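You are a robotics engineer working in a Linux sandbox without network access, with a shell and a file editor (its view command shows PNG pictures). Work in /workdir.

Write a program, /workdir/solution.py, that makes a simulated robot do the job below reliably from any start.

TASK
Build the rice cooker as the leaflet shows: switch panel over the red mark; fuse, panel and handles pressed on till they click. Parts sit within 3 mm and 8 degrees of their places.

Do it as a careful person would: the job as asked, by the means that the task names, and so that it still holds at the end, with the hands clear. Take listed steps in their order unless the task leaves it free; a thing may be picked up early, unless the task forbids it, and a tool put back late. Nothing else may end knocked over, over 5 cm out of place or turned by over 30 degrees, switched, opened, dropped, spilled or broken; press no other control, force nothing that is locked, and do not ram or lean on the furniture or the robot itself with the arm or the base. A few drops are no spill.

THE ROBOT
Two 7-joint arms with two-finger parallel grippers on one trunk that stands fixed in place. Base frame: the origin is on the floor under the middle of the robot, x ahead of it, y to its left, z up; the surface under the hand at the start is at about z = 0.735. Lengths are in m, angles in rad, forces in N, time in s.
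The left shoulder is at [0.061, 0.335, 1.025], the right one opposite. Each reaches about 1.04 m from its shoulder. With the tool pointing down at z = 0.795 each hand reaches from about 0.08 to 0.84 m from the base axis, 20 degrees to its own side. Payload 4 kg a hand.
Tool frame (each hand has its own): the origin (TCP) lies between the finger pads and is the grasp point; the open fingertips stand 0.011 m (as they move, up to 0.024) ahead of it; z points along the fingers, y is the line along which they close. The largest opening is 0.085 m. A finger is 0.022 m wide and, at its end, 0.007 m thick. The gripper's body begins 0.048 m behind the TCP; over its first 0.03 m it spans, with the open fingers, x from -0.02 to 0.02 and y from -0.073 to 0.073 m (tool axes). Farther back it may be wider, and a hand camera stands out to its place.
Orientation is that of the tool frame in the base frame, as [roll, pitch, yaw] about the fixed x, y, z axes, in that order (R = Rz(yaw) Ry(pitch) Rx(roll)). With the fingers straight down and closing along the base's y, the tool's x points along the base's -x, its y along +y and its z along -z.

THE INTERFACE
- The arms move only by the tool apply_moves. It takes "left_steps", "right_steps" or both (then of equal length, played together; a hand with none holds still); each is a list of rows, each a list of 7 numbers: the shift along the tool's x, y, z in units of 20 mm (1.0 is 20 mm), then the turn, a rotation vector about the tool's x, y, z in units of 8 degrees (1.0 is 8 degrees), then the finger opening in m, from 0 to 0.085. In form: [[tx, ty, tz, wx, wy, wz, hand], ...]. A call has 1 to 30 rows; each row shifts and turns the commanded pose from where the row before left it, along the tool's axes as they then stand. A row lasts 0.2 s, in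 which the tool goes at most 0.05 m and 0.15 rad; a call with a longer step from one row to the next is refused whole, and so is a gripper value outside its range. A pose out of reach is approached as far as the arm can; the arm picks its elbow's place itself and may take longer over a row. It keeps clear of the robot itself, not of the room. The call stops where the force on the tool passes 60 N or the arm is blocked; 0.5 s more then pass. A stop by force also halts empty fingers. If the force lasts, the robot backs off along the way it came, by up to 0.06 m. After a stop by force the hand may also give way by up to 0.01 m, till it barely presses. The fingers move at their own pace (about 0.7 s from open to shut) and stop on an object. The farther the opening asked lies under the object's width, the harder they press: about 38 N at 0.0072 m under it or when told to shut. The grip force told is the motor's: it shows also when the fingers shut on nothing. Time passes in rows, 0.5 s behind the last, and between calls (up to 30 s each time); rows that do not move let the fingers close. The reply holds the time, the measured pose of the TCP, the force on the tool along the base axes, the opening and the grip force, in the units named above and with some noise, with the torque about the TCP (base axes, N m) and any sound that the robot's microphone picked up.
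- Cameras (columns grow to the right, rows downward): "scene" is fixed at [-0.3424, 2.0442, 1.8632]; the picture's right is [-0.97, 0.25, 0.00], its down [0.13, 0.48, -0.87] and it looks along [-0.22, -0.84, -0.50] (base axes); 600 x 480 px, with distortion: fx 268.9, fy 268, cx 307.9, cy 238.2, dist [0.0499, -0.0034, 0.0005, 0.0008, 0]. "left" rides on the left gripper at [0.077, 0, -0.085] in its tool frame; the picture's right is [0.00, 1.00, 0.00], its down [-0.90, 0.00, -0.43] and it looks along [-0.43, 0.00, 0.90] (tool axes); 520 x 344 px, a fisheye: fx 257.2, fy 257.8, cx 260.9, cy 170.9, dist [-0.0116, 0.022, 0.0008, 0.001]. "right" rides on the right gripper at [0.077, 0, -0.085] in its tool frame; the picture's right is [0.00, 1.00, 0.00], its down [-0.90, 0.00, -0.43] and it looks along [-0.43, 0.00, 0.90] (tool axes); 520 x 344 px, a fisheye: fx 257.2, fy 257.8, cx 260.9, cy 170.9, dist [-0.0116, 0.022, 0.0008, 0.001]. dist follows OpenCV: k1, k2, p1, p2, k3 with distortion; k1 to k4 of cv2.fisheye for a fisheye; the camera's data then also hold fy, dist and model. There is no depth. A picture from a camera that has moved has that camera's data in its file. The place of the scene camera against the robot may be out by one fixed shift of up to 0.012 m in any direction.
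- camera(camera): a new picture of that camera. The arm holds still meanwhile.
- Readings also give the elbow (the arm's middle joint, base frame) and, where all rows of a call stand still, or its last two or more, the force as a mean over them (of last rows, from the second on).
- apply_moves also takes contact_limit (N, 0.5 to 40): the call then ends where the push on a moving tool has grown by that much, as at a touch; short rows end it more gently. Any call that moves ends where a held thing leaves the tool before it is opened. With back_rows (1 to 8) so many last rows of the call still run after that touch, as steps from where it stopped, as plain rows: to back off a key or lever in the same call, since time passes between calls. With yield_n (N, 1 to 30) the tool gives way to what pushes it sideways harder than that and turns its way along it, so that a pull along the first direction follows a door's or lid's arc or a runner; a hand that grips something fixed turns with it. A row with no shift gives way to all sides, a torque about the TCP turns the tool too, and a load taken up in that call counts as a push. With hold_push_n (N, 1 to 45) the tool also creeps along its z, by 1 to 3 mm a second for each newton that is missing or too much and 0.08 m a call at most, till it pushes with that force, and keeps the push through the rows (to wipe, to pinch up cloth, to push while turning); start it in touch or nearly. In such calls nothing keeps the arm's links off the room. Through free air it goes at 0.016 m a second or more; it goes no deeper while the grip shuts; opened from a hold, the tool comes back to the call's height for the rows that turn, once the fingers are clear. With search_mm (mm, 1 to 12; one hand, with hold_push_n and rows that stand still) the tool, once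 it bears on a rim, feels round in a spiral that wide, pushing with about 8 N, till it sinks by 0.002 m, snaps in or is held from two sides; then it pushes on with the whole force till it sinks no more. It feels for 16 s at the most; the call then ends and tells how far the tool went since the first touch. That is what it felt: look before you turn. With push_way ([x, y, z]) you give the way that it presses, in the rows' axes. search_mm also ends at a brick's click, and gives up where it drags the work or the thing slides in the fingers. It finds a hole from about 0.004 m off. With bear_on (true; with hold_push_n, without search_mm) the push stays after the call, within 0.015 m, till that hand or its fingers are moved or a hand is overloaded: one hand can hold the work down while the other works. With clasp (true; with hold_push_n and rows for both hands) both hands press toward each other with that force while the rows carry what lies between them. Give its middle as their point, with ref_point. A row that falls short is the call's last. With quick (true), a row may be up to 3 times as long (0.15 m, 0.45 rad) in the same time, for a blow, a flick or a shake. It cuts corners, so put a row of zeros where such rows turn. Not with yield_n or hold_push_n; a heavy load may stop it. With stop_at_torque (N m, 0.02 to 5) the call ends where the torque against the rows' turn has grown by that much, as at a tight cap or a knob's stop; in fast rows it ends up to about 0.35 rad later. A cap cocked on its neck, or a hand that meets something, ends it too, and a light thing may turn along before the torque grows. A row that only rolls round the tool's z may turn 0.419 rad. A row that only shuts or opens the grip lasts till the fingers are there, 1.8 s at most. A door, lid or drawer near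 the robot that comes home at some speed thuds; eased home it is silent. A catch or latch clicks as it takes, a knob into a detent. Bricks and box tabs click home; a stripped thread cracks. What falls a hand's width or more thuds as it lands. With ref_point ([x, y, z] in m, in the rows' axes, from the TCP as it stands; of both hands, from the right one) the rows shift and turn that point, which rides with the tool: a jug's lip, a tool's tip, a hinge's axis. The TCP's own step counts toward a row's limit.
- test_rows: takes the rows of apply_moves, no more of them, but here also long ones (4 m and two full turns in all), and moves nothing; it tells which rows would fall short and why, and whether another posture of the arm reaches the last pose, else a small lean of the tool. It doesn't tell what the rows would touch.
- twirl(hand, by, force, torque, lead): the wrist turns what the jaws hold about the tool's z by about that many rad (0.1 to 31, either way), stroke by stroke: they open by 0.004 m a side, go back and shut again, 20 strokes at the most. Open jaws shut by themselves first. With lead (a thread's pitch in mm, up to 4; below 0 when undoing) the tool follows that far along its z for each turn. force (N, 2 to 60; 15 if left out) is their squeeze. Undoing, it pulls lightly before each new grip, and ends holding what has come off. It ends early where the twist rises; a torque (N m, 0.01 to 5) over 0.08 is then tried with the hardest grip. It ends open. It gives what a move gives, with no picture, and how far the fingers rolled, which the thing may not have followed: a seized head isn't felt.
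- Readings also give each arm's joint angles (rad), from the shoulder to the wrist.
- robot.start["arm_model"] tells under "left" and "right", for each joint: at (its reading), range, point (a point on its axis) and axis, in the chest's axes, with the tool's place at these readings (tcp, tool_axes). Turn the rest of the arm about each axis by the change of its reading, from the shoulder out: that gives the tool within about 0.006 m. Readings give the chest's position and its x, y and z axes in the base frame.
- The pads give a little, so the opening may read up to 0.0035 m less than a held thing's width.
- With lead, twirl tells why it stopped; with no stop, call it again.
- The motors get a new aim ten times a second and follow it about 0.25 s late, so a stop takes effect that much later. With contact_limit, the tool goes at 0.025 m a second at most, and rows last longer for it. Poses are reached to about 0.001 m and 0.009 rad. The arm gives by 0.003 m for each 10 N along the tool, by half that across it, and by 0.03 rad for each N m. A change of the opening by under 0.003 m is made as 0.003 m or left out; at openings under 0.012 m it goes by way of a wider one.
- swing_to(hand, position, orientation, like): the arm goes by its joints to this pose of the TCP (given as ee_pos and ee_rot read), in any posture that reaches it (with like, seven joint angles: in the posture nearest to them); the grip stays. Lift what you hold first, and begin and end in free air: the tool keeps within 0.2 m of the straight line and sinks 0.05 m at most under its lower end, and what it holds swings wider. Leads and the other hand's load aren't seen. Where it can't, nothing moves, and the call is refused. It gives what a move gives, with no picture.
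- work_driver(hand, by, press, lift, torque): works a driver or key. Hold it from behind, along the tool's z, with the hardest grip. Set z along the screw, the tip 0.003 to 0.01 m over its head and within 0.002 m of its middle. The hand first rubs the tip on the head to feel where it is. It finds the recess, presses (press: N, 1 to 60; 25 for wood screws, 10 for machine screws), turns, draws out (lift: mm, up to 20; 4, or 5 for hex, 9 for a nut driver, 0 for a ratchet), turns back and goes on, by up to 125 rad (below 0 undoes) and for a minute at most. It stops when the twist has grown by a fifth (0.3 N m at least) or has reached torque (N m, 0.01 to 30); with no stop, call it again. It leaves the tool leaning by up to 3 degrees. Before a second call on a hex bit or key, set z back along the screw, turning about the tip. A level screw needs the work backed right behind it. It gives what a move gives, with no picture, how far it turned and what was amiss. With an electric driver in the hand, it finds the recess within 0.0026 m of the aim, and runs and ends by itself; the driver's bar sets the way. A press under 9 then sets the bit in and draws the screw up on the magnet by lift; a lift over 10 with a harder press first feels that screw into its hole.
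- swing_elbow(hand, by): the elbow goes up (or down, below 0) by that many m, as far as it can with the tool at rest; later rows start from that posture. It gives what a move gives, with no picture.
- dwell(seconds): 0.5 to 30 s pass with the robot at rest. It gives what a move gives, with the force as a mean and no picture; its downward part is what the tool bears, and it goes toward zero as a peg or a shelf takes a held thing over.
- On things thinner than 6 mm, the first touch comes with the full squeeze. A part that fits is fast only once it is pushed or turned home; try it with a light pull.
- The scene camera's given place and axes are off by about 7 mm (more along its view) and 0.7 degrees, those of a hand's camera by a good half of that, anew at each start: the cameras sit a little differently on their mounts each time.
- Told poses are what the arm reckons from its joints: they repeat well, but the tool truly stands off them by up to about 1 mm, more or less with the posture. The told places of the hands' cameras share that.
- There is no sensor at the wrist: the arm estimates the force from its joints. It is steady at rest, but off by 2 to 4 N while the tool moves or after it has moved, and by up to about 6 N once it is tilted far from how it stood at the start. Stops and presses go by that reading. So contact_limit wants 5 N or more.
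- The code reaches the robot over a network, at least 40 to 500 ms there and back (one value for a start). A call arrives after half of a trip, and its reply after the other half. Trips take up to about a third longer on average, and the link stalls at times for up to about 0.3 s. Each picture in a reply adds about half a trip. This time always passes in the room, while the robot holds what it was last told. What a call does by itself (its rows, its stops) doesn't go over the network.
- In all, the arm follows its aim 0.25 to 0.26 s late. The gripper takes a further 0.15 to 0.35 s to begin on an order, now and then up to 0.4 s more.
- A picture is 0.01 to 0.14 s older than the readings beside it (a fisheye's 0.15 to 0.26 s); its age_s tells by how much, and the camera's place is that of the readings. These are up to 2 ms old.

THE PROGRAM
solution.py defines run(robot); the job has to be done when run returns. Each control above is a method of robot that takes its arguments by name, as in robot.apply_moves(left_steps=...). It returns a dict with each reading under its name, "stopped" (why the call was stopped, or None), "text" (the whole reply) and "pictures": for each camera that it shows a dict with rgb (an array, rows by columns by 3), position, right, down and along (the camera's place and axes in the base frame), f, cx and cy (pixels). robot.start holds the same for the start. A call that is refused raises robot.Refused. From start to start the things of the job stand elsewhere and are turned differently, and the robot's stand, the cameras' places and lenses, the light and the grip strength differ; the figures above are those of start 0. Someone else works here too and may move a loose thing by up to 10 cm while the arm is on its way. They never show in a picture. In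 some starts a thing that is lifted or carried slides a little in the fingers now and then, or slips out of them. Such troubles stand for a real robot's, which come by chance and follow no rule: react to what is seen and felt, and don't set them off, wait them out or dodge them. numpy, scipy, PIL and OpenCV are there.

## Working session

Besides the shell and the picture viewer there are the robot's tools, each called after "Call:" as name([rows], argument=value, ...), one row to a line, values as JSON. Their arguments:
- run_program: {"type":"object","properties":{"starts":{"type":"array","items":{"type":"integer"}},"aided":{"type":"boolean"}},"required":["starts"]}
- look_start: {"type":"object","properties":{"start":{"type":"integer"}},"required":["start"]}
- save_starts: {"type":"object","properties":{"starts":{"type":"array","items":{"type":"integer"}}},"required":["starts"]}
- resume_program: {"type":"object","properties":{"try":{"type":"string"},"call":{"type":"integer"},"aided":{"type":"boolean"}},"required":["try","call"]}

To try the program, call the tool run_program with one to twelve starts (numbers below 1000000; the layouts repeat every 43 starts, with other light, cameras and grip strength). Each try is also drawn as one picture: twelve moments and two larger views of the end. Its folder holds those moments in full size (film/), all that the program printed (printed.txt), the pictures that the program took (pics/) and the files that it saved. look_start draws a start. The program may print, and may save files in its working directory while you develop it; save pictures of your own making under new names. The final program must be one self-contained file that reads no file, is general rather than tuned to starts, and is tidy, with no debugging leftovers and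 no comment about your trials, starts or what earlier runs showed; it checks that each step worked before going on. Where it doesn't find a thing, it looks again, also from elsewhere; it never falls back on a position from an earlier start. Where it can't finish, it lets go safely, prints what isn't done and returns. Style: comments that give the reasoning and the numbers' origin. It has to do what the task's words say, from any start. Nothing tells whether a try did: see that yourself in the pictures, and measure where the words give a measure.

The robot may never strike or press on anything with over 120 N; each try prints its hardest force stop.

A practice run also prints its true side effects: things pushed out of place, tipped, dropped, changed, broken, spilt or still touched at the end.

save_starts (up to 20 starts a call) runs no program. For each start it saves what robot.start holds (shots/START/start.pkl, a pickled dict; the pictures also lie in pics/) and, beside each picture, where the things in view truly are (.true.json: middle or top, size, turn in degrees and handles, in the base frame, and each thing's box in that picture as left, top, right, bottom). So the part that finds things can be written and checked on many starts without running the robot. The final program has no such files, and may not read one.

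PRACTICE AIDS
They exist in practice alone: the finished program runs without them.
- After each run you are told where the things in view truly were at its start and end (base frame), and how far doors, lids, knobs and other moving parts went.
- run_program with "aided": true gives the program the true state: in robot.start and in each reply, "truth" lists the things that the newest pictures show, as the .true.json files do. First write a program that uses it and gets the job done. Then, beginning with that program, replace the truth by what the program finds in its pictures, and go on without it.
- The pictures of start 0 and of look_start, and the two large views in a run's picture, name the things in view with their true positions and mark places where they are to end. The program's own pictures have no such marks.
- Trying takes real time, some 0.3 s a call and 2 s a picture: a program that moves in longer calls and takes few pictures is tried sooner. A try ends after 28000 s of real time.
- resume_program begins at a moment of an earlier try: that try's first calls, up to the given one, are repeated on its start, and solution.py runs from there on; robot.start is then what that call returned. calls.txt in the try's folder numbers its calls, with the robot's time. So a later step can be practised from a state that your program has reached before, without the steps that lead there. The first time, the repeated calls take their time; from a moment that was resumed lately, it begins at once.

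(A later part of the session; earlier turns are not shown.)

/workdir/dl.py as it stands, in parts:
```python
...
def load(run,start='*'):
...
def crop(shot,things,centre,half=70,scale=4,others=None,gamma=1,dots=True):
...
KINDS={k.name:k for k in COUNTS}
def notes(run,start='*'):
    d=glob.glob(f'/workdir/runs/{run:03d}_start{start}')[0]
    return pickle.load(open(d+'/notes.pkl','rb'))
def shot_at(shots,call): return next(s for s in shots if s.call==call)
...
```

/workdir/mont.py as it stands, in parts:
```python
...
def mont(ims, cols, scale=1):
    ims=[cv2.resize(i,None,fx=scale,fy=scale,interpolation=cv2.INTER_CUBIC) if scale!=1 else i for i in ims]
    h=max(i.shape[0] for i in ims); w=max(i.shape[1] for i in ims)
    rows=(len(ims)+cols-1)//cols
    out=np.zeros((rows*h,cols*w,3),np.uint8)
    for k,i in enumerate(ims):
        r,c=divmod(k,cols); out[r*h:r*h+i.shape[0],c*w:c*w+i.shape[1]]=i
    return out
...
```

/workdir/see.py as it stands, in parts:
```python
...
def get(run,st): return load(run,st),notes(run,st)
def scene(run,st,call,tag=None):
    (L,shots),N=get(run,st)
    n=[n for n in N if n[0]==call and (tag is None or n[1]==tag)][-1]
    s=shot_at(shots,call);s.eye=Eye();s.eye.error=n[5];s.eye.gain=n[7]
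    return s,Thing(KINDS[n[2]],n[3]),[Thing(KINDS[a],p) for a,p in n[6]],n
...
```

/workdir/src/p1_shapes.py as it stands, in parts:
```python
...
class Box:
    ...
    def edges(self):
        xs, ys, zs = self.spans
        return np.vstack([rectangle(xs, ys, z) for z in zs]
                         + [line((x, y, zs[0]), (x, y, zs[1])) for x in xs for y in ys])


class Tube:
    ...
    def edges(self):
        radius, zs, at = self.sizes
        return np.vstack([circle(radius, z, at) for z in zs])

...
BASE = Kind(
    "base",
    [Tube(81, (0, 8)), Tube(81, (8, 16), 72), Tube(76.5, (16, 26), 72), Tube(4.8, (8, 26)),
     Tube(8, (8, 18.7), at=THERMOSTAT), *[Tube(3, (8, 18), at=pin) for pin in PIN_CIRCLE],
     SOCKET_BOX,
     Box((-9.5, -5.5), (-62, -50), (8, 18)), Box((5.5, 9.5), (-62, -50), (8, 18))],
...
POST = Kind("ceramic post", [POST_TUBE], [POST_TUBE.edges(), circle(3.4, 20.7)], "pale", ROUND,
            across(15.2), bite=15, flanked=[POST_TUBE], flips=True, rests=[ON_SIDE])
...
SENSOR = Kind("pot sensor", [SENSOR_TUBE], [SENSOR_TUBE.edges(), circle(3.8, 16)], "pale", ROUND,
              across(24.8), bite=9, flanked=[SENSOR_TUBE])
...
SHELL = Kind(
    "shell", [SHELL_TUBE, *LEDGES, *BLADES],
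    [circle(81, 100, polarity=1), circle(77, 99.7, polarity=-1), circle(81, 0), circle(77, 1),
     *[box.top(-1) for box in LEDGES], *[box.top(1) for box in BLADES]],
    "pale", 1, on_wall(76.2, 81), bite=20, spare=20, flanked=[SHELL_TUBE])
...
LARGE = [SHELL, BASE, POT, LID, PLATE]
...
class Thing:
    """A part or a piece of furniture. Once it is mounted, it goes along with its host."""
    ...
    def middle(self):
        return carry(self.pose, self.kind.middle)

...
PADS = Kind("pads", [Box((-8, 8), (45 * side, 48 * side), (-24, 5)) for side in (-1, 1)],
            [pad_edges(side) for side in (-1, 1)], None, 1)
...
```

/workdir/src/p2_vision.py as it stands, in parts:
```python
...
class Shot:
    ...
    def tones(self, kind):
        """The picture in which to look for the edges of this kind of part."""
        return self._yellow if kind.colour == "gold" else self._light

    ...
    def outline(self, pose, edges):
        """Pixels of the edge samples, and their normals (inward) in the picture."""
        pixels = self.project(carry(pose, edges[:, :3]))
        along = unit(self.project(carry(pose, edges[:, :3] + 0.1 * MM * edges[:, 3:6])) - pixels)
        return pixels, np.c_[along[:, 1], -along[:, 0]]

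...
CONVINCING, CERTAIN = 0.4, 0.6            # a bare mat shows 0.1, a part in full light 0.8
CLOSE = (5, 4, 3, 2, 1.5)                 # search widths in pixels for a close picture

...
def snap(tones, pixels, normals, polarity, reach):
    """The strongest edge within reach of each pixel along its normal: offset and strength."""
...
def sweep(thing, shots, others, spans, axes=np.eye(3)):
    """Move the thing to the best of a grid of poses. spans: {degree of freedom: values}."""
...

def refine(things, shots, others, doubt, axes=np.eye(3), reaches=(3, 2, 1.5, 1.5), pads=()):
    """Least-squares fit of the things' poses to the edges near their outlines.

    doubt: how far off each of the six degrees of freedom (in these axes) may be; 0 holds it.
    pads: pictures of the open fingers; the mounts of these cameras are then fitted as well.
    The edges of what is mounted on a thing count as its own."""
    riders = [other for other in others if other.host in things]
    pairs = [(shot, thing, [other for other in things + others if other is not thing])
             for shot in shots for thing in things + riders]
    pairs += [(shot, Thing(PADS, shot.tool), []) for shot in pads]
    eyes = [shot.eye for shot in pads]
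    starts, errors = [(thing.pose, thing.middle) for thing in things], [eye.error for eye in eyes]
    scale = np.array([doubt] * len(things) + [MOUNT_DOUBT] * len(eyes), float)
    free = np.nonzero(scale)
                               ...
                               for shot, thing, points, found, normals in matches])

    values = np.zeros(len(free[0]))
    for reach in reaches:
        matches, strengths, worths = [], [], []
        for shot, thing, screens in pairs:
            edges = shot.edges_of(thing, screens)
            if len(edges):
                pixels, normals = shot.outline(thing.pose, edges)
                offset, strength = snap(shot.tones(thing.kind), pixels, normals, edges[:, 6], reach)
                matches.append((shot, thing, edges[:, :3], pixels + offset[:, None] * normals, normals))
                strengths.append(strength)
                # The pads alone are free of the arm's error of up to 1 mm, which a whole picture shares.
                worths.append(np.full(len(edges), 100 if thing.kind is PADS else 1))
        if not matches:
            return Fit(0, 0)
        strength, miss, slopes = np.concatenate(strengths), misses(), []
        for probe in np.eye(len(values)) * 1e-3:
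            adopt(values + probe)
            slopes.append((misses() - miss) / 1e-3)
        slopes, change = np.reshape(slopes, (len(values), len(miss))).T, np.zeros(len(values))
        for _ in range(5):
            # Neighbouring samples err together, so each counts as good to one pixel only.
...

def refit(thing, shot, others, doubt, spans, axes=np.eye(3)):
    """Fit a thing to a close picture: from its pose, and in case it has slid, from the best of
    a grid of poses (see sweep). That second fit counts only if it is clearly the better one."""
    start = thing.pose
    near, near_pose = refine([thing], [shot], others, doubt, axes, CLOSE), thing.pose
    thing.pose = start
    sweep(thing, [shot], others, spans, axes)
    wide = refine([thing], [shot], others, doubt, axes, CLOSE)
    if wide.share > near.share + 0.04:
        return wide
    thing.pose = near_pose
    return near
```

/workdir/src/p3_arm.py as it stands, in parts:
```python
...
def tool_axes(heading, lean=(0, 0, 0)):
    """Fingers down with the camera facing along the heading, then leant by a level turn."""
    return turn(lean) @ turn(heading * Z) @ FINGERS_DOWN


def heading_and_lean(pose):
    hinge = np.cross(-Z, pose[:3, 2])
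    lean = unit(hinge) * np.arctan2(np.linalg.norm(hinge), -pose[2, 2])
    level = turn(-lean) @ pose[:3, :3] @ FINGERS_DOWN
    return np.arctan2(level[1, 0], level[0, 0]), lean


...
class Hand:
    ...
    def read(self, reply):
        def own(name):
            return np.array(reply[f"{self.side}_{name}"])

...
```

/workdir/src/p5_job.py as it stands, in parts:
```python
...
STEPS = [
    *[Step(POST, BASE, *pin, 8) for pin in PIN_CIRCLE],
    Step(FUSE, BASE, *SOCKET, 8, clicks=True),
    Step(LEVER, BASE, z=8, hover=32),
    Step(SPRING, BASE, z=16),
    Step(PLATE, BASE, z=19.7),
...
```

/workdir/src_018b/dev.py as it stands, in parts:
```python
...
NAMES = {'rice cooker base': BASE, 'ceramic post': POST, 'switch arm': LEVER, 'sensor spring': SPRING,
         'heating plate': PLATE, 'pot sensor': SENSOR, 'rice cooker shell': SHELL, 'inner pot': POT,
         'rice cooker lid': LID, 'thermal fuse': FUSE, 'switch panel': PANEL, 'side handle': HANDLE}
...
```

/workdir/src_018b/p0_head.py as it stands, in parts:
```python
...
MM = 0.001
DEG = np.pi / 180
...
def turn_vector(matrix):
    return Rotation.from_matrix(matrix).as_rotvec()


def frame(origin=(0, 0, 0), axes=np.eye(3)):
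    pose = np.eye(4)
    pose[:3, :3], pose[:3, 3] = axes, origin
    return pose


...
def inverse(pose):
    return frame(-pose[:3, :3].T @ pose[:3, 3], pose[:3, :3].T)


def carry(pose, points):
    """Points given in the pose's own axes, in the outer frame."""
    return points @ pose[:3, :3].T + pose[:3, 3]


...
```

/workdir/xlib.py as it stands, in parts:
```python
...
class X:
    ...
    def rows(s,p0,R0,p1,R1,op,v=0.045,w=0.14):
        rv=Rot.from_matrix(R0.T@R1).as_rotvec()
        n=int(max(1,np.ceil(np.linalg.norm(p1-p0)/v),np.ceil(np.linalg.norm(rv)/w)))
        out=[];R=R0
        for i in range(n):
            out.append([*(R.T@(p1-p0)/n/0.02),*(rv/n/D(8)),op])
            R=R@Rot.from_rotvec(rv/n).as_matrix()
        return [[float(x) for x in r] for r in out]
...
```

View /workdir/v/a.png

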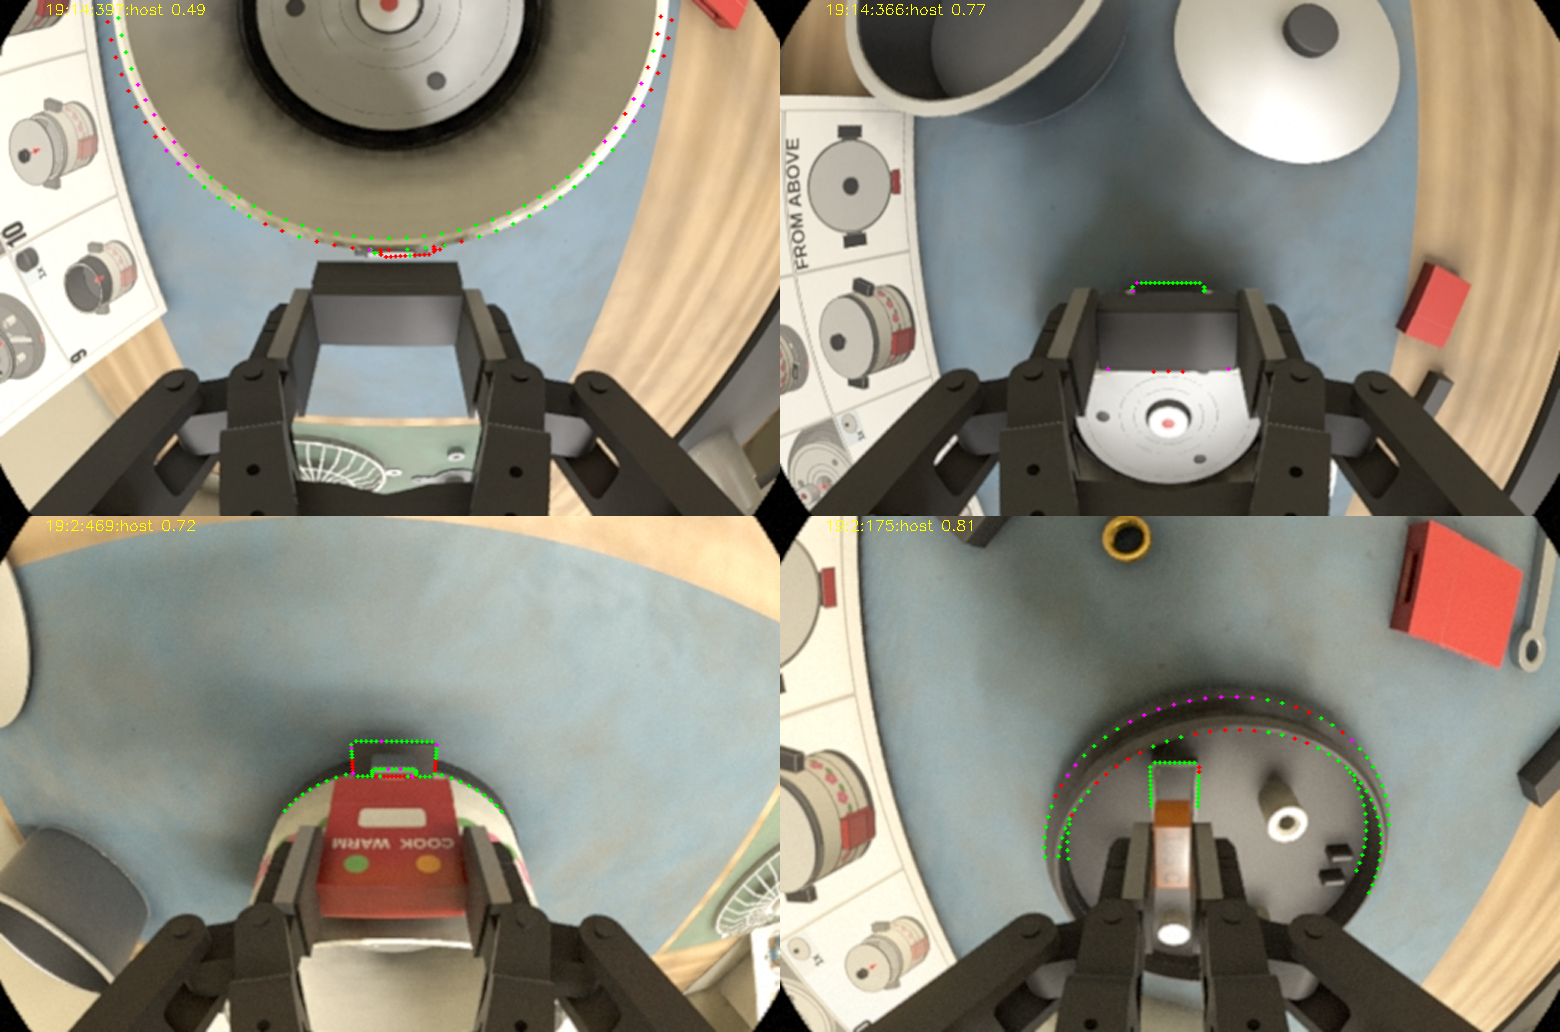

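```bash
cd /workdir; cat > t27.py <<'E'
from see import *
import sys,collections
# t-e of loose/host fits, in tool axes and in world axes; and of loads
run=int(sys.argv[1])
for d in sorted(glob.glob(f'runs/{run:03d}_start*')):
    st=int(d.split('start')[1]);L,shots=load(run,st);N=notes(run,st);rows=collections.defaultdict(list);errs={}
    for n in N:
        if n[8][0]<.5 and n[1]!='load' or n[8][1]<30: continue
        k=KINDS[n[2]];s=shot_at(shots,n[0]);c=carry(n[3] if n[1]!='load' or k in LARGE else n[4],(k.low+k.high)/2)
        same=[t for t in s.truth if NAMES.get(t['name']) is k]
        if not same or k in(SHELL,BASE): continue
        t=min(same,key=lambda t:np.linalg.norm(t['centre']-c));e=(t['centre']-c)/MM
        if np.linalg.norm(e)>6: continue
        h=heading_and_lean(s.tool)[0];errs[s.side]=n[5]
        rows[s.side,'load' if n[1]=='load' else 'look'].append((h,*e))
    for (side,tag),r in sorted(rows.items()):
        r=np.array(r);h=r[:,0];c,s_=np.cos(h),np.sin(h);o=np.ones(len(h));z=0*o
        A=np.r_[np.c_[o,z,-c,-s_],np.c_[z,o,-s_,c]];b=np.r_[r[:,1],r[:,2]]
        x=np.linalg.solve(A.T@A+.1*np.eye(4),A.T@b)
        print(st,side,tag,len(r),'world',x[:2].round(1),'tool',x[2:].round(1),'z',r[:,3].mean().round(1),'rest',(A@x-b).std().round(1),'  eye',np.round(errs[side]/np.r_[[MM]*3,[DEG]*3],1) if tag=='look' else '')
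E
python t27.py 19
```

```text
11 left load 9 world [-1.6 -1.1] tool [0.1 0.1] z -0.0 rest 0.6   eye 
11 left look 8 world [-2.3 -0.8] tool [0.3 0.7] z 0.2 rest 0.3   eye [ 1.1  0.  -3.7 -0.5  0.1 -0.3]
11 right load 29 world [ 0.3 -0.5] tool [0.3 0.1] z 0.8 rest 0.5   eye 
11 right look 30 world [ 0.3 -0.3] tool [0.2 0. ] z 0.0 rest 0.5   eye [-2.1 -0.1 -9.8 -0.2  0.1  0.3]
12 left load 2 world [ 0.8 -0. ] tool [ 1.3 -1.8] z 1.2 rest 0.5   eye 
12 left look 2 world [ 0.7 -0.1] tool [ 1.2 -0.9] z 0.0 rest 0.4   eye [ 2.   0.2  1.2 -0.2  0.1 -0.1]
12 right load 32 world [-0.3 -0.3] tool [ 0.1 -0.2] z 0.2 rest 0.4   eye 
12 right look 84 world [ 0.1 -0.2] tool [-0.2  0.1] z -0.4 rest 0.4   eye [-4.5 -0.6  0.1 -0.4  0.3  0.2]
13 left load 2 world [1.2 1.3] tool [ 0.3 -0.2] z 0.0 rest 0.2   eye 
13 left look 2 world [1.6 2.1] tool [0.3 0.4] z 0.0 rest 0.4   eye [-0.6  0.7 -1.6  0.5 -0.1  0. ]
13 right load 8 world [ 0.2 -0.4] tool [0.2 0.5] z -0.1 rest 0.3   eye 
13 right look 8 world [-0.1 -0.2] tool [0.1 0.2] z 0.0 rest 0.2   eye [ 3.9 -0.4  4.7 -0.1  0.  -0.3]
14 left load 44 world [-0.5 -1.1] tool [0.2 0. ] z 0.1 rest 0.5   eye 
14 left look 8 world [-0.5 -1.7] tool [ 0.3 -0.5] z 0.4 rest 0.4   eye [-1.2  1.5  6.6 -0.4  0.1  0.9]
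14 right load 28 world [-0.   0.9] tool [-1.9 -0.1] z 0.9 rest 0.6   eye 
14 right look 21 world [0.1 0.7] tool [-1.   0.2] z 0.1 rest 0.6   eye [ 0.9  4.8  2.1 -0.4  0.3 -0.2]
15 left load 19 world [ 0.2 -2. ] tool [-0.2  0.1] z -0.1 rest 0.6   eye 
15 left look 15 world [ 0.3 -1.3] tool [-0.3 -0.1] z 0.0 rest 0.5   eye [ 2.   4.6 -1.5 -0.5 -0.2 -0.1]
15 right load 22 world [-0.1  0. ] tool [ 0.6 -0. ] z 0.5 rest 0.5   eye 
15 right look 17 world [ 0.1 -0.3] tool [0.3 0.2] z 0.1 rest 0.5   eye [-1.1 -0.1  0.7  0.1  0.2  0.4]
2 left load 4 world [0.9 1. ] tool [0.3 0.1] z -0.1 rest 0.4   eye 
2 left look 3 world [1.  0.6] tool [-0.2 -0. ] z 0.2 rest 0.4   eye [-1.5 -1.1  4.5 -0.1  0.2 -0.1]
2 right load 35 world [-0.6 -0. ] tool [ 0.6 -0.1] z 0.0 rest 0.5   eye 
2 right look 29 world [-0.9 -0. ] tool [ 0.1 -0. ] z 0.0 rest 0.6   eye [-0.2 -2.   3.8 -0.5 -0.  -0.1]
7 left load 2 world [0.5 0.1] tool [0.1 0.5] z -0.5 rest 0.0   eye 
7 left look 4 world [ 0.9 -0. ] tool [0.4 0.3] z 0.0 rest 0.2   eye [ 0.2  3.6  3.1 -0.1 -0.2 -0.4]
7 right load 34 world [-0.2  0.1] tool [ 0.1 -0. ] z 0.2 rest 0.4   eye 
7 right look 30 world [0.2 0.2] tool [ 0.  -0.1] z 0.0 rest 0.5   eye [-4.  -0.2  2.6 -0.1  0.1  0.1]
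9 left load 22 world [ 1.4 -1.5] tool [-0.4  0. ] z 0.3 rest 0.6   eye 
9 left look 12 world [ 1.4 -1.2] tool [-0.1 -0.1] z 0.1 rest 0.6   eye [ 1.6 -2.9  9.  -0.7  0.  -0.3]
9 right load 18 world [-0.2 -0.4] tool [-0.4 -0.1] z 0.2 rest 0.4   eye 
9 right look 74 world [ 0.1 -0.2] tool [-0.5  0. ] z -0.5 rest 0.3   eye [ 2.1 -1.4 -1.3 -0.5  0.4 -0.1]
```

```bash
cd /workdir; cat > t28.py <<'E'
from see import *
ims=[]
for a in sys.argv[1:]:
    run,st,call=map(int,a.split(':'))
    s,th,others,n=scene(run,st,call,'host')
    ld=[m for m in get(run,st)[1] if m[0]==call and m[1]=='load'][0];load_=Thing(KINDS[ld[2]],ld[4])
    c=load_.middle-20*MM*Z
    ims.append(crop(s,[th,load_],c,45,6,others+[th],gamma=.6))
cv2.imwrite('v/a.png',mont(ims,3))
E
grep -h -A6 "fuse SEAT" runs/019_start{7,9,11,12,14,15}/dev.txt | grep -e SEAT -e host -e lower | cut -c1-120; python t28.py 19:2:175 19:7:149 19:15:221 19:11:169 2>&1 | tail -1
```

```text
[132] t=253 thermal fuse SEAT right w12 [359.  11. 743.] h-124 l0 -> [ 637. -143.  743.] h-89 l0
  [149] host base 0.69/411 d[ 0.1 -0.1  0. ] r[ 0.   0.  -0.1] | t-e [-0.5 -0.   0. ] tilt 0
  lower 5.3 True
[127] t=219 thermal fuse SEAT right w12 [419.  16. 743.] h149 l0 -> [ 637. -143.  743.] h90 l0
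  [145] host base 0.89/193 d[0.3 0.2 0. ] r[0.  0.  0.1] | t-e [-1.  -0.3  0. ] tilt 0
  lower 2.4 True
[153] t=315 thermal fuse SEAT right w12 [360.  -4. 743.] h-115 l0 -> [ 622. -140.  743.] h-96 l0
  [170] host base 0.75/431 d[ 0.4 -1.   0. ] r[0.  0.  0.2] | t-e [-0.3  0.2  0. ] tilt 0
  lower 2.1 False
[183] t=337 thermal fuse SEAT right w12 [410.  -2. 743.] h-148 l0 -> [ 555. -181.  743.] h-180 l0
  [200] host base 0.91/414 d[-0.6 -0.2  0. ] r[ 0.   0.  -0.1] | t-e [0.1 0.8 0. ] tilt 0
  lower 2.2 True
[151] t=258 thermal fuse SEAT right w12 [361. -28. 743.] h120 l0 -> [ 637. -244.  743.] h90 l0
  [169] host base 0.75/184 d[ 0.3 -0.1  0. ] r[ 0.   0.  -0.2] | t-e [-0.5  1.5  0. ] tilt 0
  lower 2.1 True
[203] t=378 thermal fuse SEAT right w12 [399.  -4. 743.] h147 l0 -> [ 643. -139.  743.] h91 l0
  [223] host base 0.87/197 d[ 0.5 -0.5  0. ] r[0.  0.  0.4] | t-e [-0.4 -1.1  0. ] tilt 0
  lower 5.1 True
IndexError: list index out of range
```

```bash
cd /workdir; python t28.py 19:2:175 19:7:149 19:15:223 19:11:170 19:9:145 19:14:169
```

```text
(no output)
```

View /workdir/v/a.png

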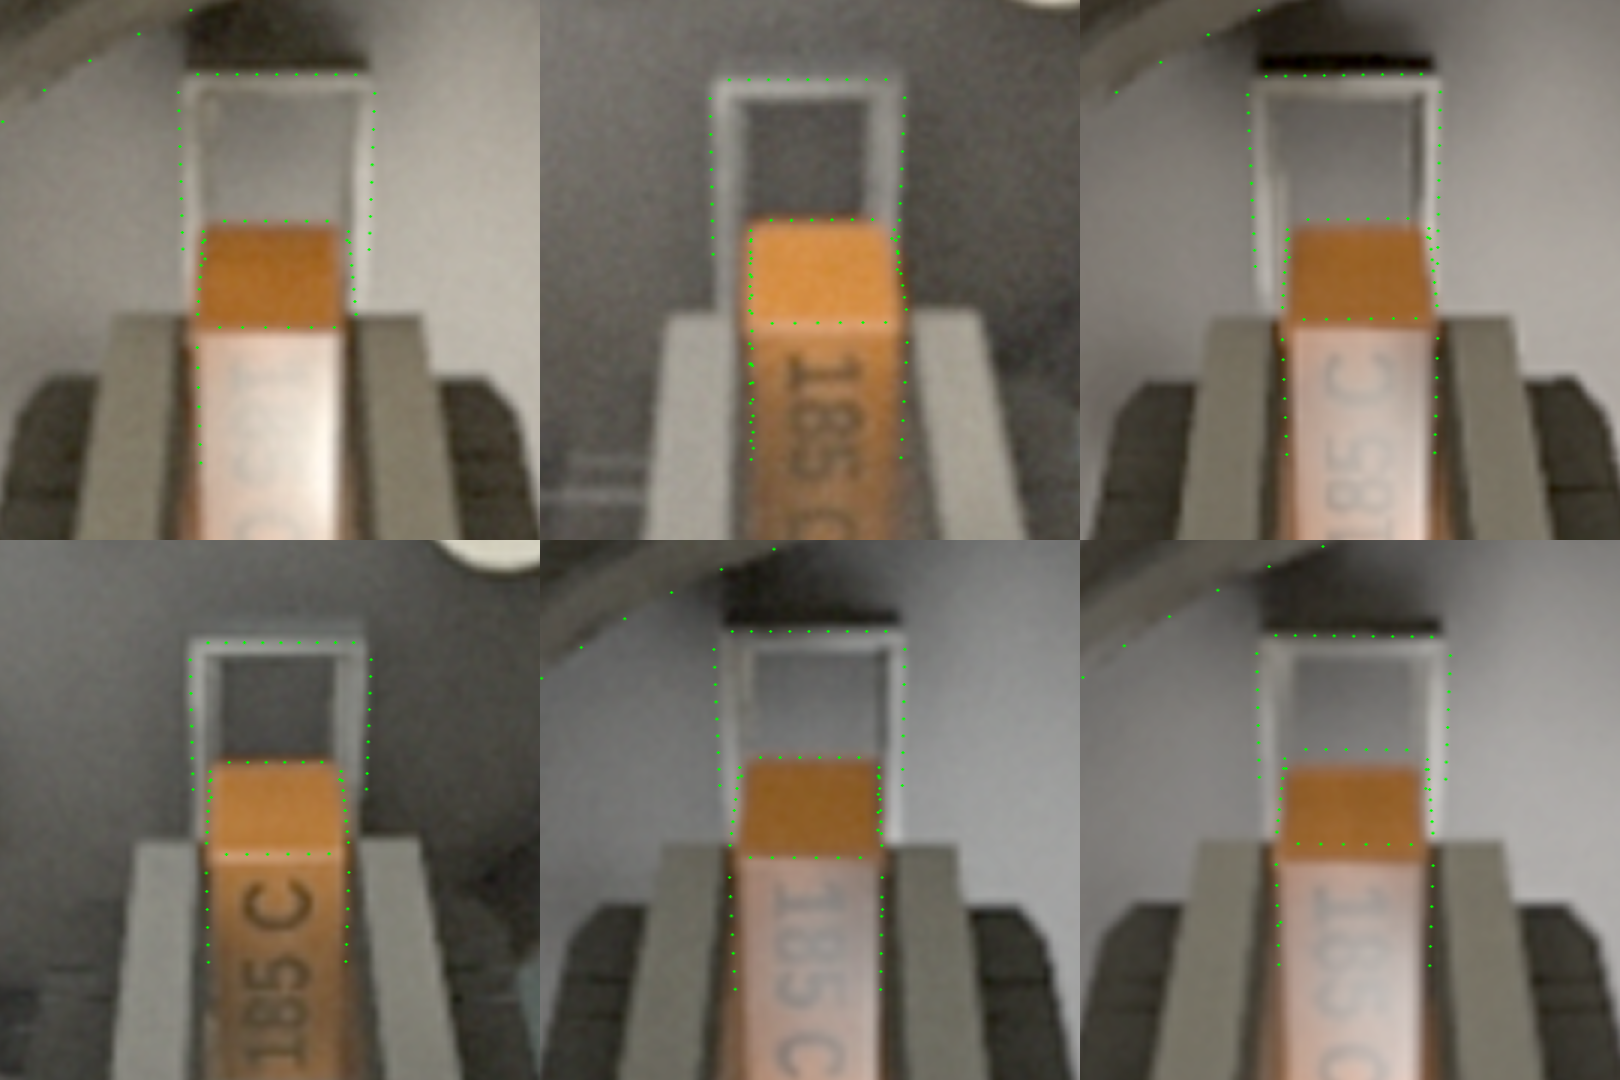

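```bash
cd /workdir; cat > t29.py <<'E'
from see import *
import sys
# told lateral place of the load at the end of each insertion descent, against the seat (tool axes)
run=int(sys.argv[1])
for d in sorted(glob.glob(f'runs/{run:03d}_start*')):
    st=int(d.split('start')[1]);L,shots=load(run,st);N=notes(run,st)
    for i,n in enumerate(N[:-1]):
        m=N[i+1]
        if not(n[1]=='load' and m[1]=='host' and m[0]==n[0]): continue
        k=KINDS[n[2]]
        if k.name.split()[-1] not in sys.argv[2:]: continue
        s=shot_at(shots,n[0]);hold=inverse(s.tool)@(n[3] if k in LARGE else n[4])
        seat=min((m[3]@x.seat for x in STEPS if x.kind is k),key=lambda p:np.linalg.norm((p-n[3])[:2,3]))
        out=[]
        for j in range(n[0]+1,n[0]+4):
            r=L[j][2]
            if L[j][0]!='apply_moves': break
            tool=frame(r[s.side+'_ee_pos'],Rotation.from_euler('xyz',r[s.side+'_ee_rot']).as_matrix())
            p=tool@hold;e=(p[:3,3]-seat[:3,3])/MM;ax=tool_axes(heading_and_lean(tool)[0])
            tw=min((turn_vector(p[:3,:3]@(seat@a)[:3,:3].T) for a in k.alike),key=np.linalg.norm)@ax/DEG
            out.append(f"{np.round(e@ax*(1,1,-1),1)}")
            if 'contact_limit' in L[j][1] and (r['stopped'] or e[2]<2): out.append(f"tw{np.round(tw,1)} F{np.round(np.array(r[s.side+'_ft_force'])@ax)}");break
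        print(st,n[0],k.name[-6:],s.side[0],'holdy',round(carry(hold,k.middle)[1]/MM,1),*out)
E
python t29.py 19 fuse panel | cut -c1-150
```

```text
11 170 l fuse r holdy -0.0 [-0.2  0.2 23.6] [0.3 0.2 2. ] [0.3 0.1 2.1]
11 592  panel l holdy -0.5 [ 0.2  0.  27.9] [0.8 0.4 2.6] tw[ 0.1 -0.1  0. ] F[ 2.  0. -2.]
12 200 l fuse r holdy 0.2 [ 0.2 -0.1 24.2] [0.3 0.  2.2] tw[-0.1  0.1  0. ] F[-0.  0. -1.]
12 464  panel r holdy 0.6 [ 0.1  0.  27.6] [0.9 0.2 2.2] tw[0.  0.1 0.2] F[-2.  1. -1.]
14 169 l fuse r holdy 0.2 [-0.1  0.2 23.7] [-0.1 -0.6  2.1] tw[-0.  -0.1  0.3] F[ 1. -1. -2.]
15 223 l fuse r holdy -0.1 [ 0.5  0.1 24.2] [ 0.2 -0.2  5.1] tw[-0.3  0.1  0.2] F[-0.  1. -0.]
15 228 l fuse r holdy -0.1 [ 0.3 -0.3 24.5] [-0.2 -0.4  2.1] [-0.2 -0.3  2.1]
15 511  panel l holdy -0.6 [-0.4  0.3 27.8] [0.4 0.2 2.3] tw[ 0.1 -0.3  0.1] F[-1. -1. -1.]
2 175 l fuse r holdy 0.6 [-0.3  0.9 24.2] [-0.3  0.2  5.5] tw[ 0.2  0.1 -0. ] F[ 0. -0. -1.]
2 180 l fuse r holdy 0.6 [-0.5 -0.  24.1] [-0.5  0.6  5.6] tw[-0.2 -0.1  0.1] F[ 1. -1.  0.]
2 185 l fuse r holdy 0.6 [-1.   0.2 23.9] [-1.  -0.1  6.3] tw[ 0.2  0.1 -0. ] F[ 0.  1. -0.]
2 190 l fuse r holdy 0.6 [ 1.7  0.  23.6] [1.1 0.3 5.9] tw[0.2 0.1 0.1] F[-0. -1.  1.]
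2 195 l fuse r holdy 0.6 [ 0.3  1.5 24. ] [-0.1  1.2  2.1] tw[-0.2 -0.1  0.1] F[ 1. -2. -2.]
2 469  panel r holdy 0.5 [ 0.3 -0.  27.7] [ 0.5  0.6 11.2] tw[-0.1 -0.1 -0.1] F[-2. -1.  0.]
2 474  panel r holdy 0.5 [ 0.2  0.4 28.4] [-0.5  0.  12.4] tw[-0.1  0.2 -0.1] F[-0. -1. -0.]
2 479  panel r holdy 0.5 [-1.2  0.  27.9] [-1.4 -0.2 13.6] tw[0.  0.2 0.2] F[ 0. -1.  1.]
2 484  panel r holdy 0.5 [ 0.8  0.1 28. ] [ 0.7 -0.1  2.2] tw[0.  0.1 0.2] F[-0. -2.  1.]
7 149 l fuse r holdy 0.1 [ 0.3 -0.1 24.2] [0.1 0.4 5.3] tw[-0.1 -0.1 -0.1] F[ 1.  1. -2.]
7 154 l fuse r holdy 0.1 [-0.2 -0.2 24.2] [0.3 0.3 5.2] tw[-0.1 -0.1 -0.1] F[ 0.  0. -2.]
7 419  panel r holdy 0.1 [ 0.  -0.1 27.8] [-0.6  0.2 11.2] tw[ 0.1 -0.1 -0.1] F[-1.  1. -1.]
7 424  panel r holdy 0.1 [-0.9 -0.4 27.7] [-0.5  0.3 11.3] tw[ 0.1 -0.1  0.2] F[ 0. -0. -1.]
9 145 l fuse r holdy -0.2 [-0.3  0.5 24. ] [ 0.1 -0.2  2.4] tw[-0.1  0.3  0. ] F[-0. -2. -1.]
9 538  panel l holdy 0.2 [-0.3 -0.4 27.9] [ 0.6 -0.1  1.9] tw[ 0.1 -0.1 -0.2] F[-0.  2. -3.]
```

```bash
cd /workdir; cat > t30.py <<'E'
from see import *
import sys
for a in sys.argv[1:]:
    run,st=map(int,a.split(':'));L,shots=load(run,st);prev=None;base=None;print('==',a)
    N={n[0]:n[1]+' '+n[2][-6:] for n in notes(run,st) if n[1]!='host'}
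    for s in shots:
        T={t['name'].split()[-1]:t for t in s.truth or []}
        base=T.get('base',base)
        if 'shell' in T and base and np.linalg.norm(np.subtract(T['shell']['centre'],base['centre'])[:2])<.02 and T['shell']['centre'][2]<.803:
            def axis(t,off): return np.array(t['centre'][:2])/MM-off*np.array([np.sin(t['yaw']*DEG),-np.cos(t['yaw']*DEG)])
            b=axis(base,.5);row=(tuple(b.round(1)),tuple((axis(T['shell'],9.5)-b).round(1)),*[(k,tuple((axis(T[k],0)-b).round(1)),T[k]['tilt']) for k in('pot','lid') if k in T and np.linalg.norm(axis(T[k],0)-b)<10])
            row=str(row).replace('np.float64','').replace('(','').replace(')','')
            if row!=prev and s.call<int(620): print(s.call,N.get(s.call,''),row)
            prev=row
E
python t30.py 19:7 19:9 19:12 19:15 19:2 18:1 18:8
```

```text
== 19:7
292 seat shell 614.5, -105.0, -1.0, 1.2
322  614.5, -105.0, -1.0, 0.2
357  614.5, -105.0, -0.0, 2.2
424 load  panel 614.5, -105.0, 1.0, 2.2
437  614.5, -104.0, -0.0, 1.2
450 load er pot 614.5, -104.0, -0.0, 1.2, 'pot', 2.5, -1.0, 3
459 seat er pot 614.5, -104.0, 2.0, -0.8, 'pot', 3.5, -3.0, 0
480 load lid 614.5, -104.0, 2.0, -0.8, 'pot', 3.5, -3.0, 0, 'lid', 3.5, -3.0, 1
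488 seat lid 614.5, -104.0, 2.0, -0.8, 'pot', 3.5, -3.0, 0, 'lid', 4.5, -2.0, 0
510 load lid 614.5, -104.0, 2.0, -0.8, 'pot', 3.5, -3.0, 0, 'lid', 5.5, -2.0, 0
514 load lid 614.5, -104.0, 2.0, -0.8, 'pot', 3.5, -3.0, 0, 'lid', 1.5, -0.0, 1
521 seat lid 614.5, -104.0, 2.0, -0.8, 'pot', 3.5, -2.0, 0, 'lid', 3.5, -2.0, 0
== 19:9
357 seat shell 617.5, -99.0, 0.0, 1.0
380 seat shell 617.5, -99.0, 0.0, -1.0
432 load handle 617.5, -99.0, 0.0, 0.0
445  617.5, -99.0, 1.0, 0.2
472  617.5, -99.0, 1.0, 1.2
550  617.5, -99.0, 1.0, -0.7
563 load er pot 617.5, -99.0, 1.0, -0.7, 'pot', -0.5, -2.0, 3
572 seat er pot 617.5, -99.0, 2.0, -0.8, 'pot', 3.5, -3.0, 0
590  617.5, -99.0, 2.0, -0.8, 'pot', 3.5, -2.0, 0
603  617.5, -99.0, 2.0, -0.8, 'pot', 2.5, -2.0, 0
616  617.5, -99.0, 2.0, -0.8, 'pot', 2.5, -1.0, 0
== 19:12
336 seat shell 592.0, -158.5, 0.2, -2.0
388 load handle 592.0, -158.5, 1.2, -2.0
400  592.0, -158.5, 1.2, -1.0
475  592.0, -158.5, 1.0, 0.0
488 load er pot 592.0, -158.5, 1.0, 0.0, 'pot', 4.0, -3.5, 3
497 seat er pot 592.0, -158.5, 2.0, -1.0, 'pot', 4.0, -2.5, 0
515  592.0, -158.5, 2.0, -1.0, 'pot', 3.0, -1.5, 0
== 19:15
398 seat shell 621.5, -103.0, 1.0, 1.0
427  621.5, -103.0, 1.0, 1.2
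452  621.5, -103.0, 1.0, 1.0
523  621.5, -103.0, 1.0, 2.2
537 load er pot 621.5, -103.0, 1.0, 2.2, 'pot', 1.5, 1.0, 4
545 seat er pot 621.5, -103.0, 1.0, 2.2, 'pot', 2.5, -0.0, 0
567 load lid 621.5, -103.0, 1.0, 2.2, 'pot', 2.5, -0.0, 0, 'lid', 1.5, 1.0, 0
575 seat lid 621.5, -103.0, 1.0, 2.2, 'pot', 2.5, -0.0, 0, 'lid', 3.5, -1.0, 0
== 19:2
352 seat shell 636.5, -89.0, 1.0, -0.5
381  636.5, -89.0, -0.0, -0.4
406  636.5, -89.0, 1.0, -1.5
474 load  panel 636.5, -89.0, 1.0, -1.4
479 load  panel 636.5, -89.0, 1.0, -0.4
509 load er pot 636.5, -89.0, 1.0, -0.4, 'pot', 3.5, -2.0, 3
518 seat er pot 636.5, -89.0, 1.0, -0.4, 'pot', 3.5, -2.0, 0
539 load lid 636.5, -89.0, 1.0, -0.4, 'pot', 3.5, -2.0, 0, 'lid', 3.5, -2.0, 1
547 seat lid 636.5, -89.0, 1.0, -0.4, 'pot', 3.5, -2.0, 0, 'lid', 3.5, -0.0, 0
== 18:1
309 seat shell 596.0, -163.5, 0.8, 1.0
337  596.0, -163.5, 0.9, 1.0
496  596.0, -163.5, -0.1, 2.0
510 load er pot 596.0, -163.5, -0.1, 2.0, 'pot', 1.0, 2.5, 1
519 seat er pot 596.0, -163.5, -0.1, 2.0, 'pot', 0.0, 3.5, 0
542 load lid 596.0, -163.5, -0.1, 2.0, 'pot', 0.0, 3.5, 0, 'lid', 0.0, 4.5, 0
549 seat lid 596.0, -163.5, -0.1, 2.0, 'pot', 0.0, 3.5, 0, 'lid', 0.0, 3.5, 0
== 18:8
335 seat shell 667.5, -92.0, -0.1, -0.1
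364  667.5, -92.0, -0.1, -1.1
469  667.5, -92.0, -1.1, 0.1
483 load er pot 667.5, -92.0, -1.1, 0.1, 'pot', 0.5, -0.0, 1
491 seat er pot 667.5, -92.0, -1.1, 0.1, 'pot', -2.5, -0.0, 0
513 load lid 667.5, -92.0, -1.1, 0.1, 'pot', -2.5, -0.0, 0, 'lid', -2.5, -0.0, 2
521 seat lid 667.5, -92.0, -1.1, 0.1, 'pot', -2.5, -0.0, 0, 'lid', -1.5, 1.0, 0
```

View /workdir/runs/019_start7/film.png

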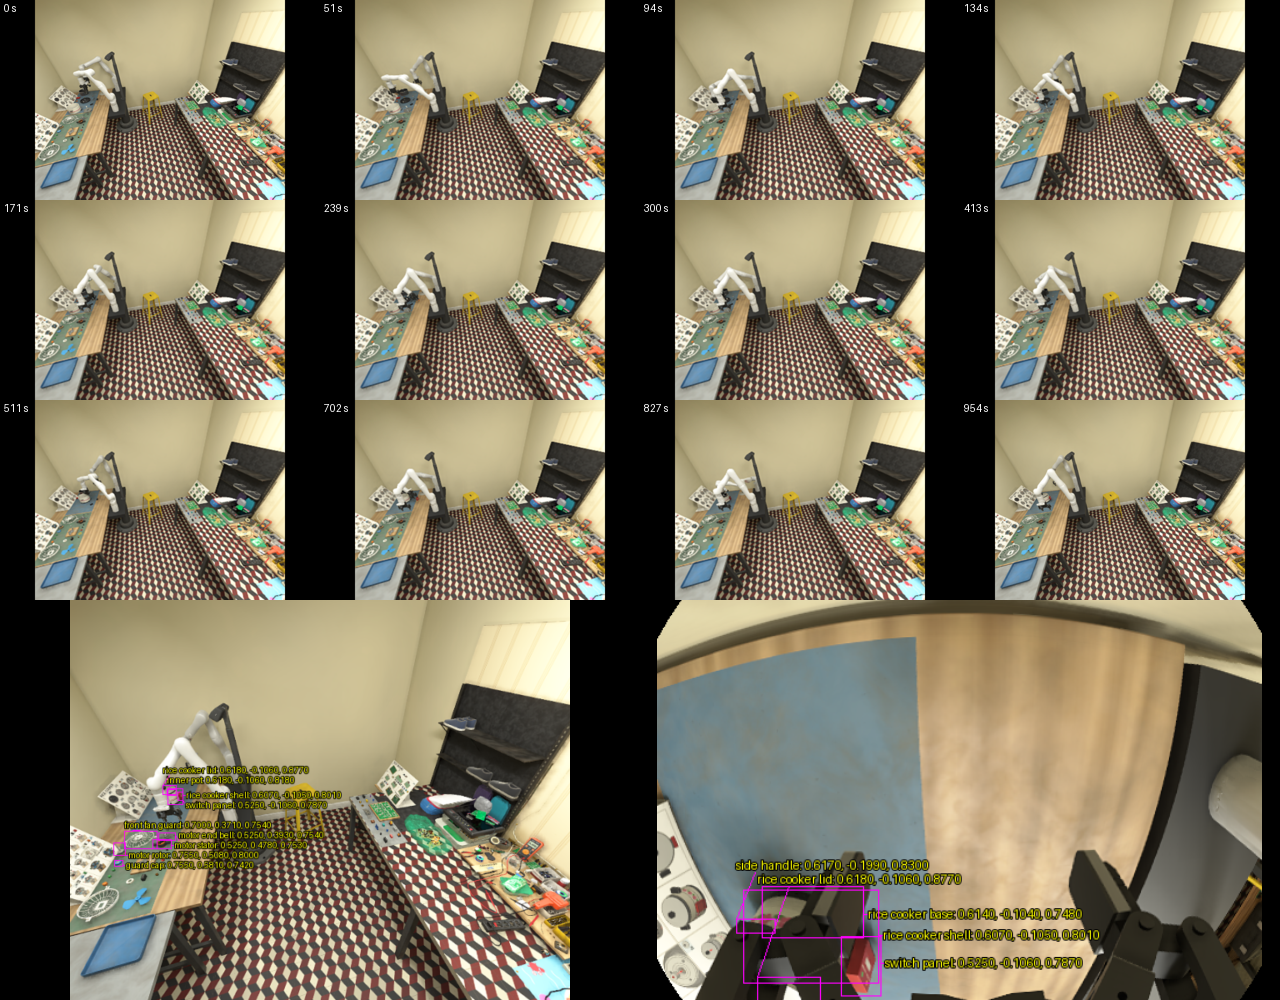

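```bash
cd /workdir; ls shots | head -30; python - <<'E'
import json,glob
f=sorted(glob.glob('/workdir/shots/0/pics/*right*.true.json')+glob.glob('/workdir/shots/0/*right*.true.json'))[0]
d=json.load(open(f));print(type(d));x=d if isinstance(d,list) else d.get('things',d)
print(json.dumps(x[:2] if isinstance(x,list) else x)[:900]); print({k for t in x for k in t})
E
```

```text
0
1
10
11
12
13
14
15
16
17
18
19
2
3
4
5
6
7
8
9
<class 'dict'>
[{"name": "rice cooker base", "centre": [0.624, -0.098, 0.748], "size": [0.162, 0.163, 0.026], "yaw": -98.0, "tilt": 0, "foot_top_z": [0.735, 0.761], "box": [364, 130, 449, 226]}, {"name": "ceramic post", "centre": [0.381, 0.036, 0.746], "size": [0.016, 0.015, 0.022], "yaw": 8.0, "tilt": 0, "foot_top_z": [0.735, 0.757], "box": [483, 38, 503, 57]}]
{'foot_top_z', 'name', 'box', 'yaw', 'tilt', 'size', 'centre'}
```

```bash
cd /workdir; python - <<'E'
def sub(path,a,b,n=1):
    s=open(path).read(); assert s.count(a)>=1,(path,a); assert n!=1 or s.count(a)==1,(path,a,s.count(a)); open(path,'w').write(s.replace(a,b))
p1='src/p1_shapes.py';p2='src/p2_vision.py';p2b='src/p2b_find.py';p3='src/p3_arm.py';p4='src/p4_plan.py';p5='src/p5_job.py'
sub(p2,'''reaches=(3, 2, 1.5, 1.5), pads=()):''','''reaches=(3, 2, 1.5, 1.5), pads=(), focus=None):''')
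sub(p2,'''    The edges of what is mounted on a thing count as its own."""''','''    focus: a place where the fit matters most. Near it, the camera's errors are the same as
        they were for the part that was picked up, and cancel.
    The edges of what is mounted on a thing count as its own."""''')
sub(p2,'''                pixels, normals = shot.outline(thing.pose, edges)
                offset, strength = snap(shot.tones(thing.kind), pixels, normals, edges[:, 6], reach)
                matches.append((shot, thing, edges[:, :3], pixels + offset[:, None] * normals, normals))
                strengths.append(strength)
                # The pads alone are free of the arm's error of up to 1 mm, which a whole picture shares.
                worths.append(np.full(len(edges), 100 if thing.kind is PADS else 1))
''','''                points = carry(thing.pose, edges[:, :3])
                pixels, normals = shot.outline(thing.pose, edges)
                # Nearer than 0.14 m a pixel is finer than the model's 0.5 mm; steps grow to match.
                step = np.maximum(0.14 / np.linalg.norm(points - shot.place, axis=1, keepdims=True), 1)
                offset, strength = snap(shot.tones(thing.kind), pixels, normals * step, edges[:, 6], reach)
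                found = pixels + offset[:, None] * normals * step
                matches.append((shot, thing, edges[:, :3], found, normals / step))
                strengths.append(strength)
                # The pads alone are free of the arm's error of up to 1 mm, which a whole picture shares.
                worth = np.full(len(edges), 100 if thing.kind is PADS else 1)
                if focus is not None:
                    worth = 0.15 + 3 * np.exp(-((points - focus) ** 2).sum(1) / (30 * MM) ** 2)
                worths.append(worth)
''')
s=open(p2).read();a=s.index('def refit(')
s=s[:a]+'''def refit(thing, shot, others, doubt, spans, axes=np.eye(3), focus=None):
    """Fit a thing to a close picture: from its pose, and in case it has slid, from the best of
    a grid of poses (see sweep). That second fit counts only if it is clearly the better one."""
    start = thing.pose
    near, near_pose = refine([thing], [shot], others, doubt, axes, CLOSE, focus=focus), thing.pose
    thing.pose = start
    sweep(thing, [shot], others, spans, axes)
    wide = refine([thing], [shot], others, doubt, axes, CLOSE, focus=focus)
    if wide.share > max(near.share + 0.04, CERTAIN) and wide.count > PLENTY:
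        return wide
    thing.pose = near_pose
    return near
'''
open(p2,'w').write(s)
sub(p2,'''CLOSE = (5''','''PLENTY = 50                               # fewer samples than this may fit by chance
CLOSE = (5''')
E
cat > t31.py <<'E'
from see import *
import sys
run=int(sys.argv[1]);rows=[]
for d in sorted(glob.glob(f'runs/{run:03d}_start*')):
    st=int(d.split('start')[1]);L,shots=load(run,st);N=notes(run,st);last=None
    for i,n in enumerate(N[:-1]):
        m=N[i+1]
        if not(n[1]=='load' and m[1]=='host' and m[0]==n[0]): continue
        k=KINDS[n[2]]
        if k in LARGE: continue
        if last and n[0]-last<6: last=n[0];continue
        last=n[0]
        s,host,others,_=scene(run,st,n[0],'host')
        for o in others:
            if o.kind not in LARGE and o.kind is not k and np.linalg.norm((o.middle-host.middle)[:2])<.1 and o.middle[2]>.7465 or (o.kind is POST and np.linalg.norm(o.middle-host.middle)<.05 and o.middle[2]<.76):
                p=o.pose;o.host=host;o.pose=p
        step=min((x for x in STEPS if x.kind is k),key=lambda x:np.linalg.norm((m[3]@x.seat-n[3])[:2,3]))
        ax=tool_axes(heading_and_lean(s.tool)[0]);out=[]
        for f in(None,(m[3]@step.seat)[:3,3]):
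            host.pose=m[4];fit=refine([host],[s],others,np.r_[2*MM,2*MM,0,0,0,DEG],reaches=CLOSE,focus=f)
            out.append((((host.pose-m[3])@step.seat)[:3,3]@ax/MM)[:2].round(1));out.append(round(fit.share,2))
        r=L[n[0]+2][2];hold=inverse(s.tool)@n[4]
        tool=frame(r[s.side+'_ee_pos'],Rotation.from_euler('xyz',r[s.side+'_ee_rot']).as_matrix());left=((tool@hold)-m[3]@step.seat)[2,3]/MM
        rows.append(out[2])
        if left>4.5 and k is not SENSOR or np.abs(out[2]).max()>.6: print(st,n[0],k.name[-6:],s.side[0],'old',round(m[8][0],2),m[8][1],*out,'left',round(left,1))
print(np.mean(rows,0),np.std(rows,0),len(rows))
E
python t31.py 19
```

```text
11 368 sensor r old 0.74 344 [0.2 0. ] 0.68 [ 1.  -0.8] 0.54 left 3.8
11 516 handle r old 0.61 122 [-0.8  0.3] 0.77 [-0.7  0.2] 0.78 left 1.7
12 299 sensor r old 0.86 283 [-0.2  0.2] 0.81 [ 1.1 -0.1] 0.38 left 4.6
12 378 handle r old 0.98 83 [0. 0.] 0.87 [ 0.1 -0.1] 0.86 left 7.3
12 464  panel r old 0.66 165 [-0.4 -1. ] 0.64 [-0.8 -1.3] 0.69 left 2.2
14 39 c post r old 0.7 225 [ 0. -0.] 0.71 [0.5 0.7] 0.51 left 1.0
14 269 sensor r old 0.64 335 [-0.6  0.2] 0.63 [ 0.9 -0. ] 0.31 left 4.2
14 366 handle r old 0.77 26 [0. 0.] 0.77 [0.  0.3] 0.81 left 7.1
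14 397 handle r old 0.49 112 [-1.4 -6.3] 0.47 [-2.2 -7.7] 0.46 left 10.3
14 469 handle l old 0.6 118 [-0.1 -0.1] 0.47 [ 4.6 -0.5] 0.23 left 28.9
14 543 handle l old 0.66 119 [-0.2 -0.1] 0.53 [-0.2 -0.1] 0.52 left 10.2
14 617 handle l old 0.59 123 [-0.8 -0.5] 0.52 [-0.3 -0.4] 0.49 left 10.4
14 690 handle l old 0.69 118 [-0.1  0. ] 0.58 [-0.1  0.1] 0.57 left 10.4
14 763 handle l old 0.65 128 [-0.1  0.2] 0.52 [-0.1  1.1] 0.54 left 10.3
14 835 handle l old 0.65 118 [-0.7 -0.2] 0.53 [-0.2  0. ] 0.51 left 10.5
15 39 c post r old 0.97 222 [-0. -0.] 0.97 [ 0.2 -0.1] 0.97 left 5.5
15 93 c post l old 0.81 362 [ 0. -0.] 0.83 [ 0.6 -0.1] 0.79 left 7.9
15 223 l fuse r old 0.87 197 [0. 0.] 0.88 [0.1 0.1] 0.86 left 5.1
2 175 l fuse r old 0.81 195 [-0. -0.] 0.82 [0.2 0.1] 0.8 left 5.5
2 297 sensor r old 0.77 351 [0.6 0. ] 0.82 [1.2 0. ] 0.78 left 4.7
2 469  panel r old 0.72 90 [-0. -0.] 0.72 [0.8 0. ] 0.66 left 11.2
7 149 l fuse r old 0.69 411 [0. 0.] 0.69 [0.2 0.1] 0.7 left 5.3
7 336 handle r old 0.74 70 [0.  0.1] 0.77 [-0.  -0.1] 0.77 left 8.4
7 419  panel r old 0.48 89 [0. 0.] 0.48 [-0.1 -0. ] 0.48 left 11.2
9 172 ch arm l old 0.66 238 [-0. -0.] 0.66 [0.  0.4] 0.66 left 7.8
9 427 handle l old 0.7 30 [ 0.  -0.4] 0.63 [ 0.  -0.3] 0.63 left 8.3
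9 538  panel l old 0.52 157 [ 0.  -0.1] 0.53 [-0.8 -1.4] 0.46 left 1.9
[ 0.1612 -0.1463] [0.6594 0.912 ] 80
```

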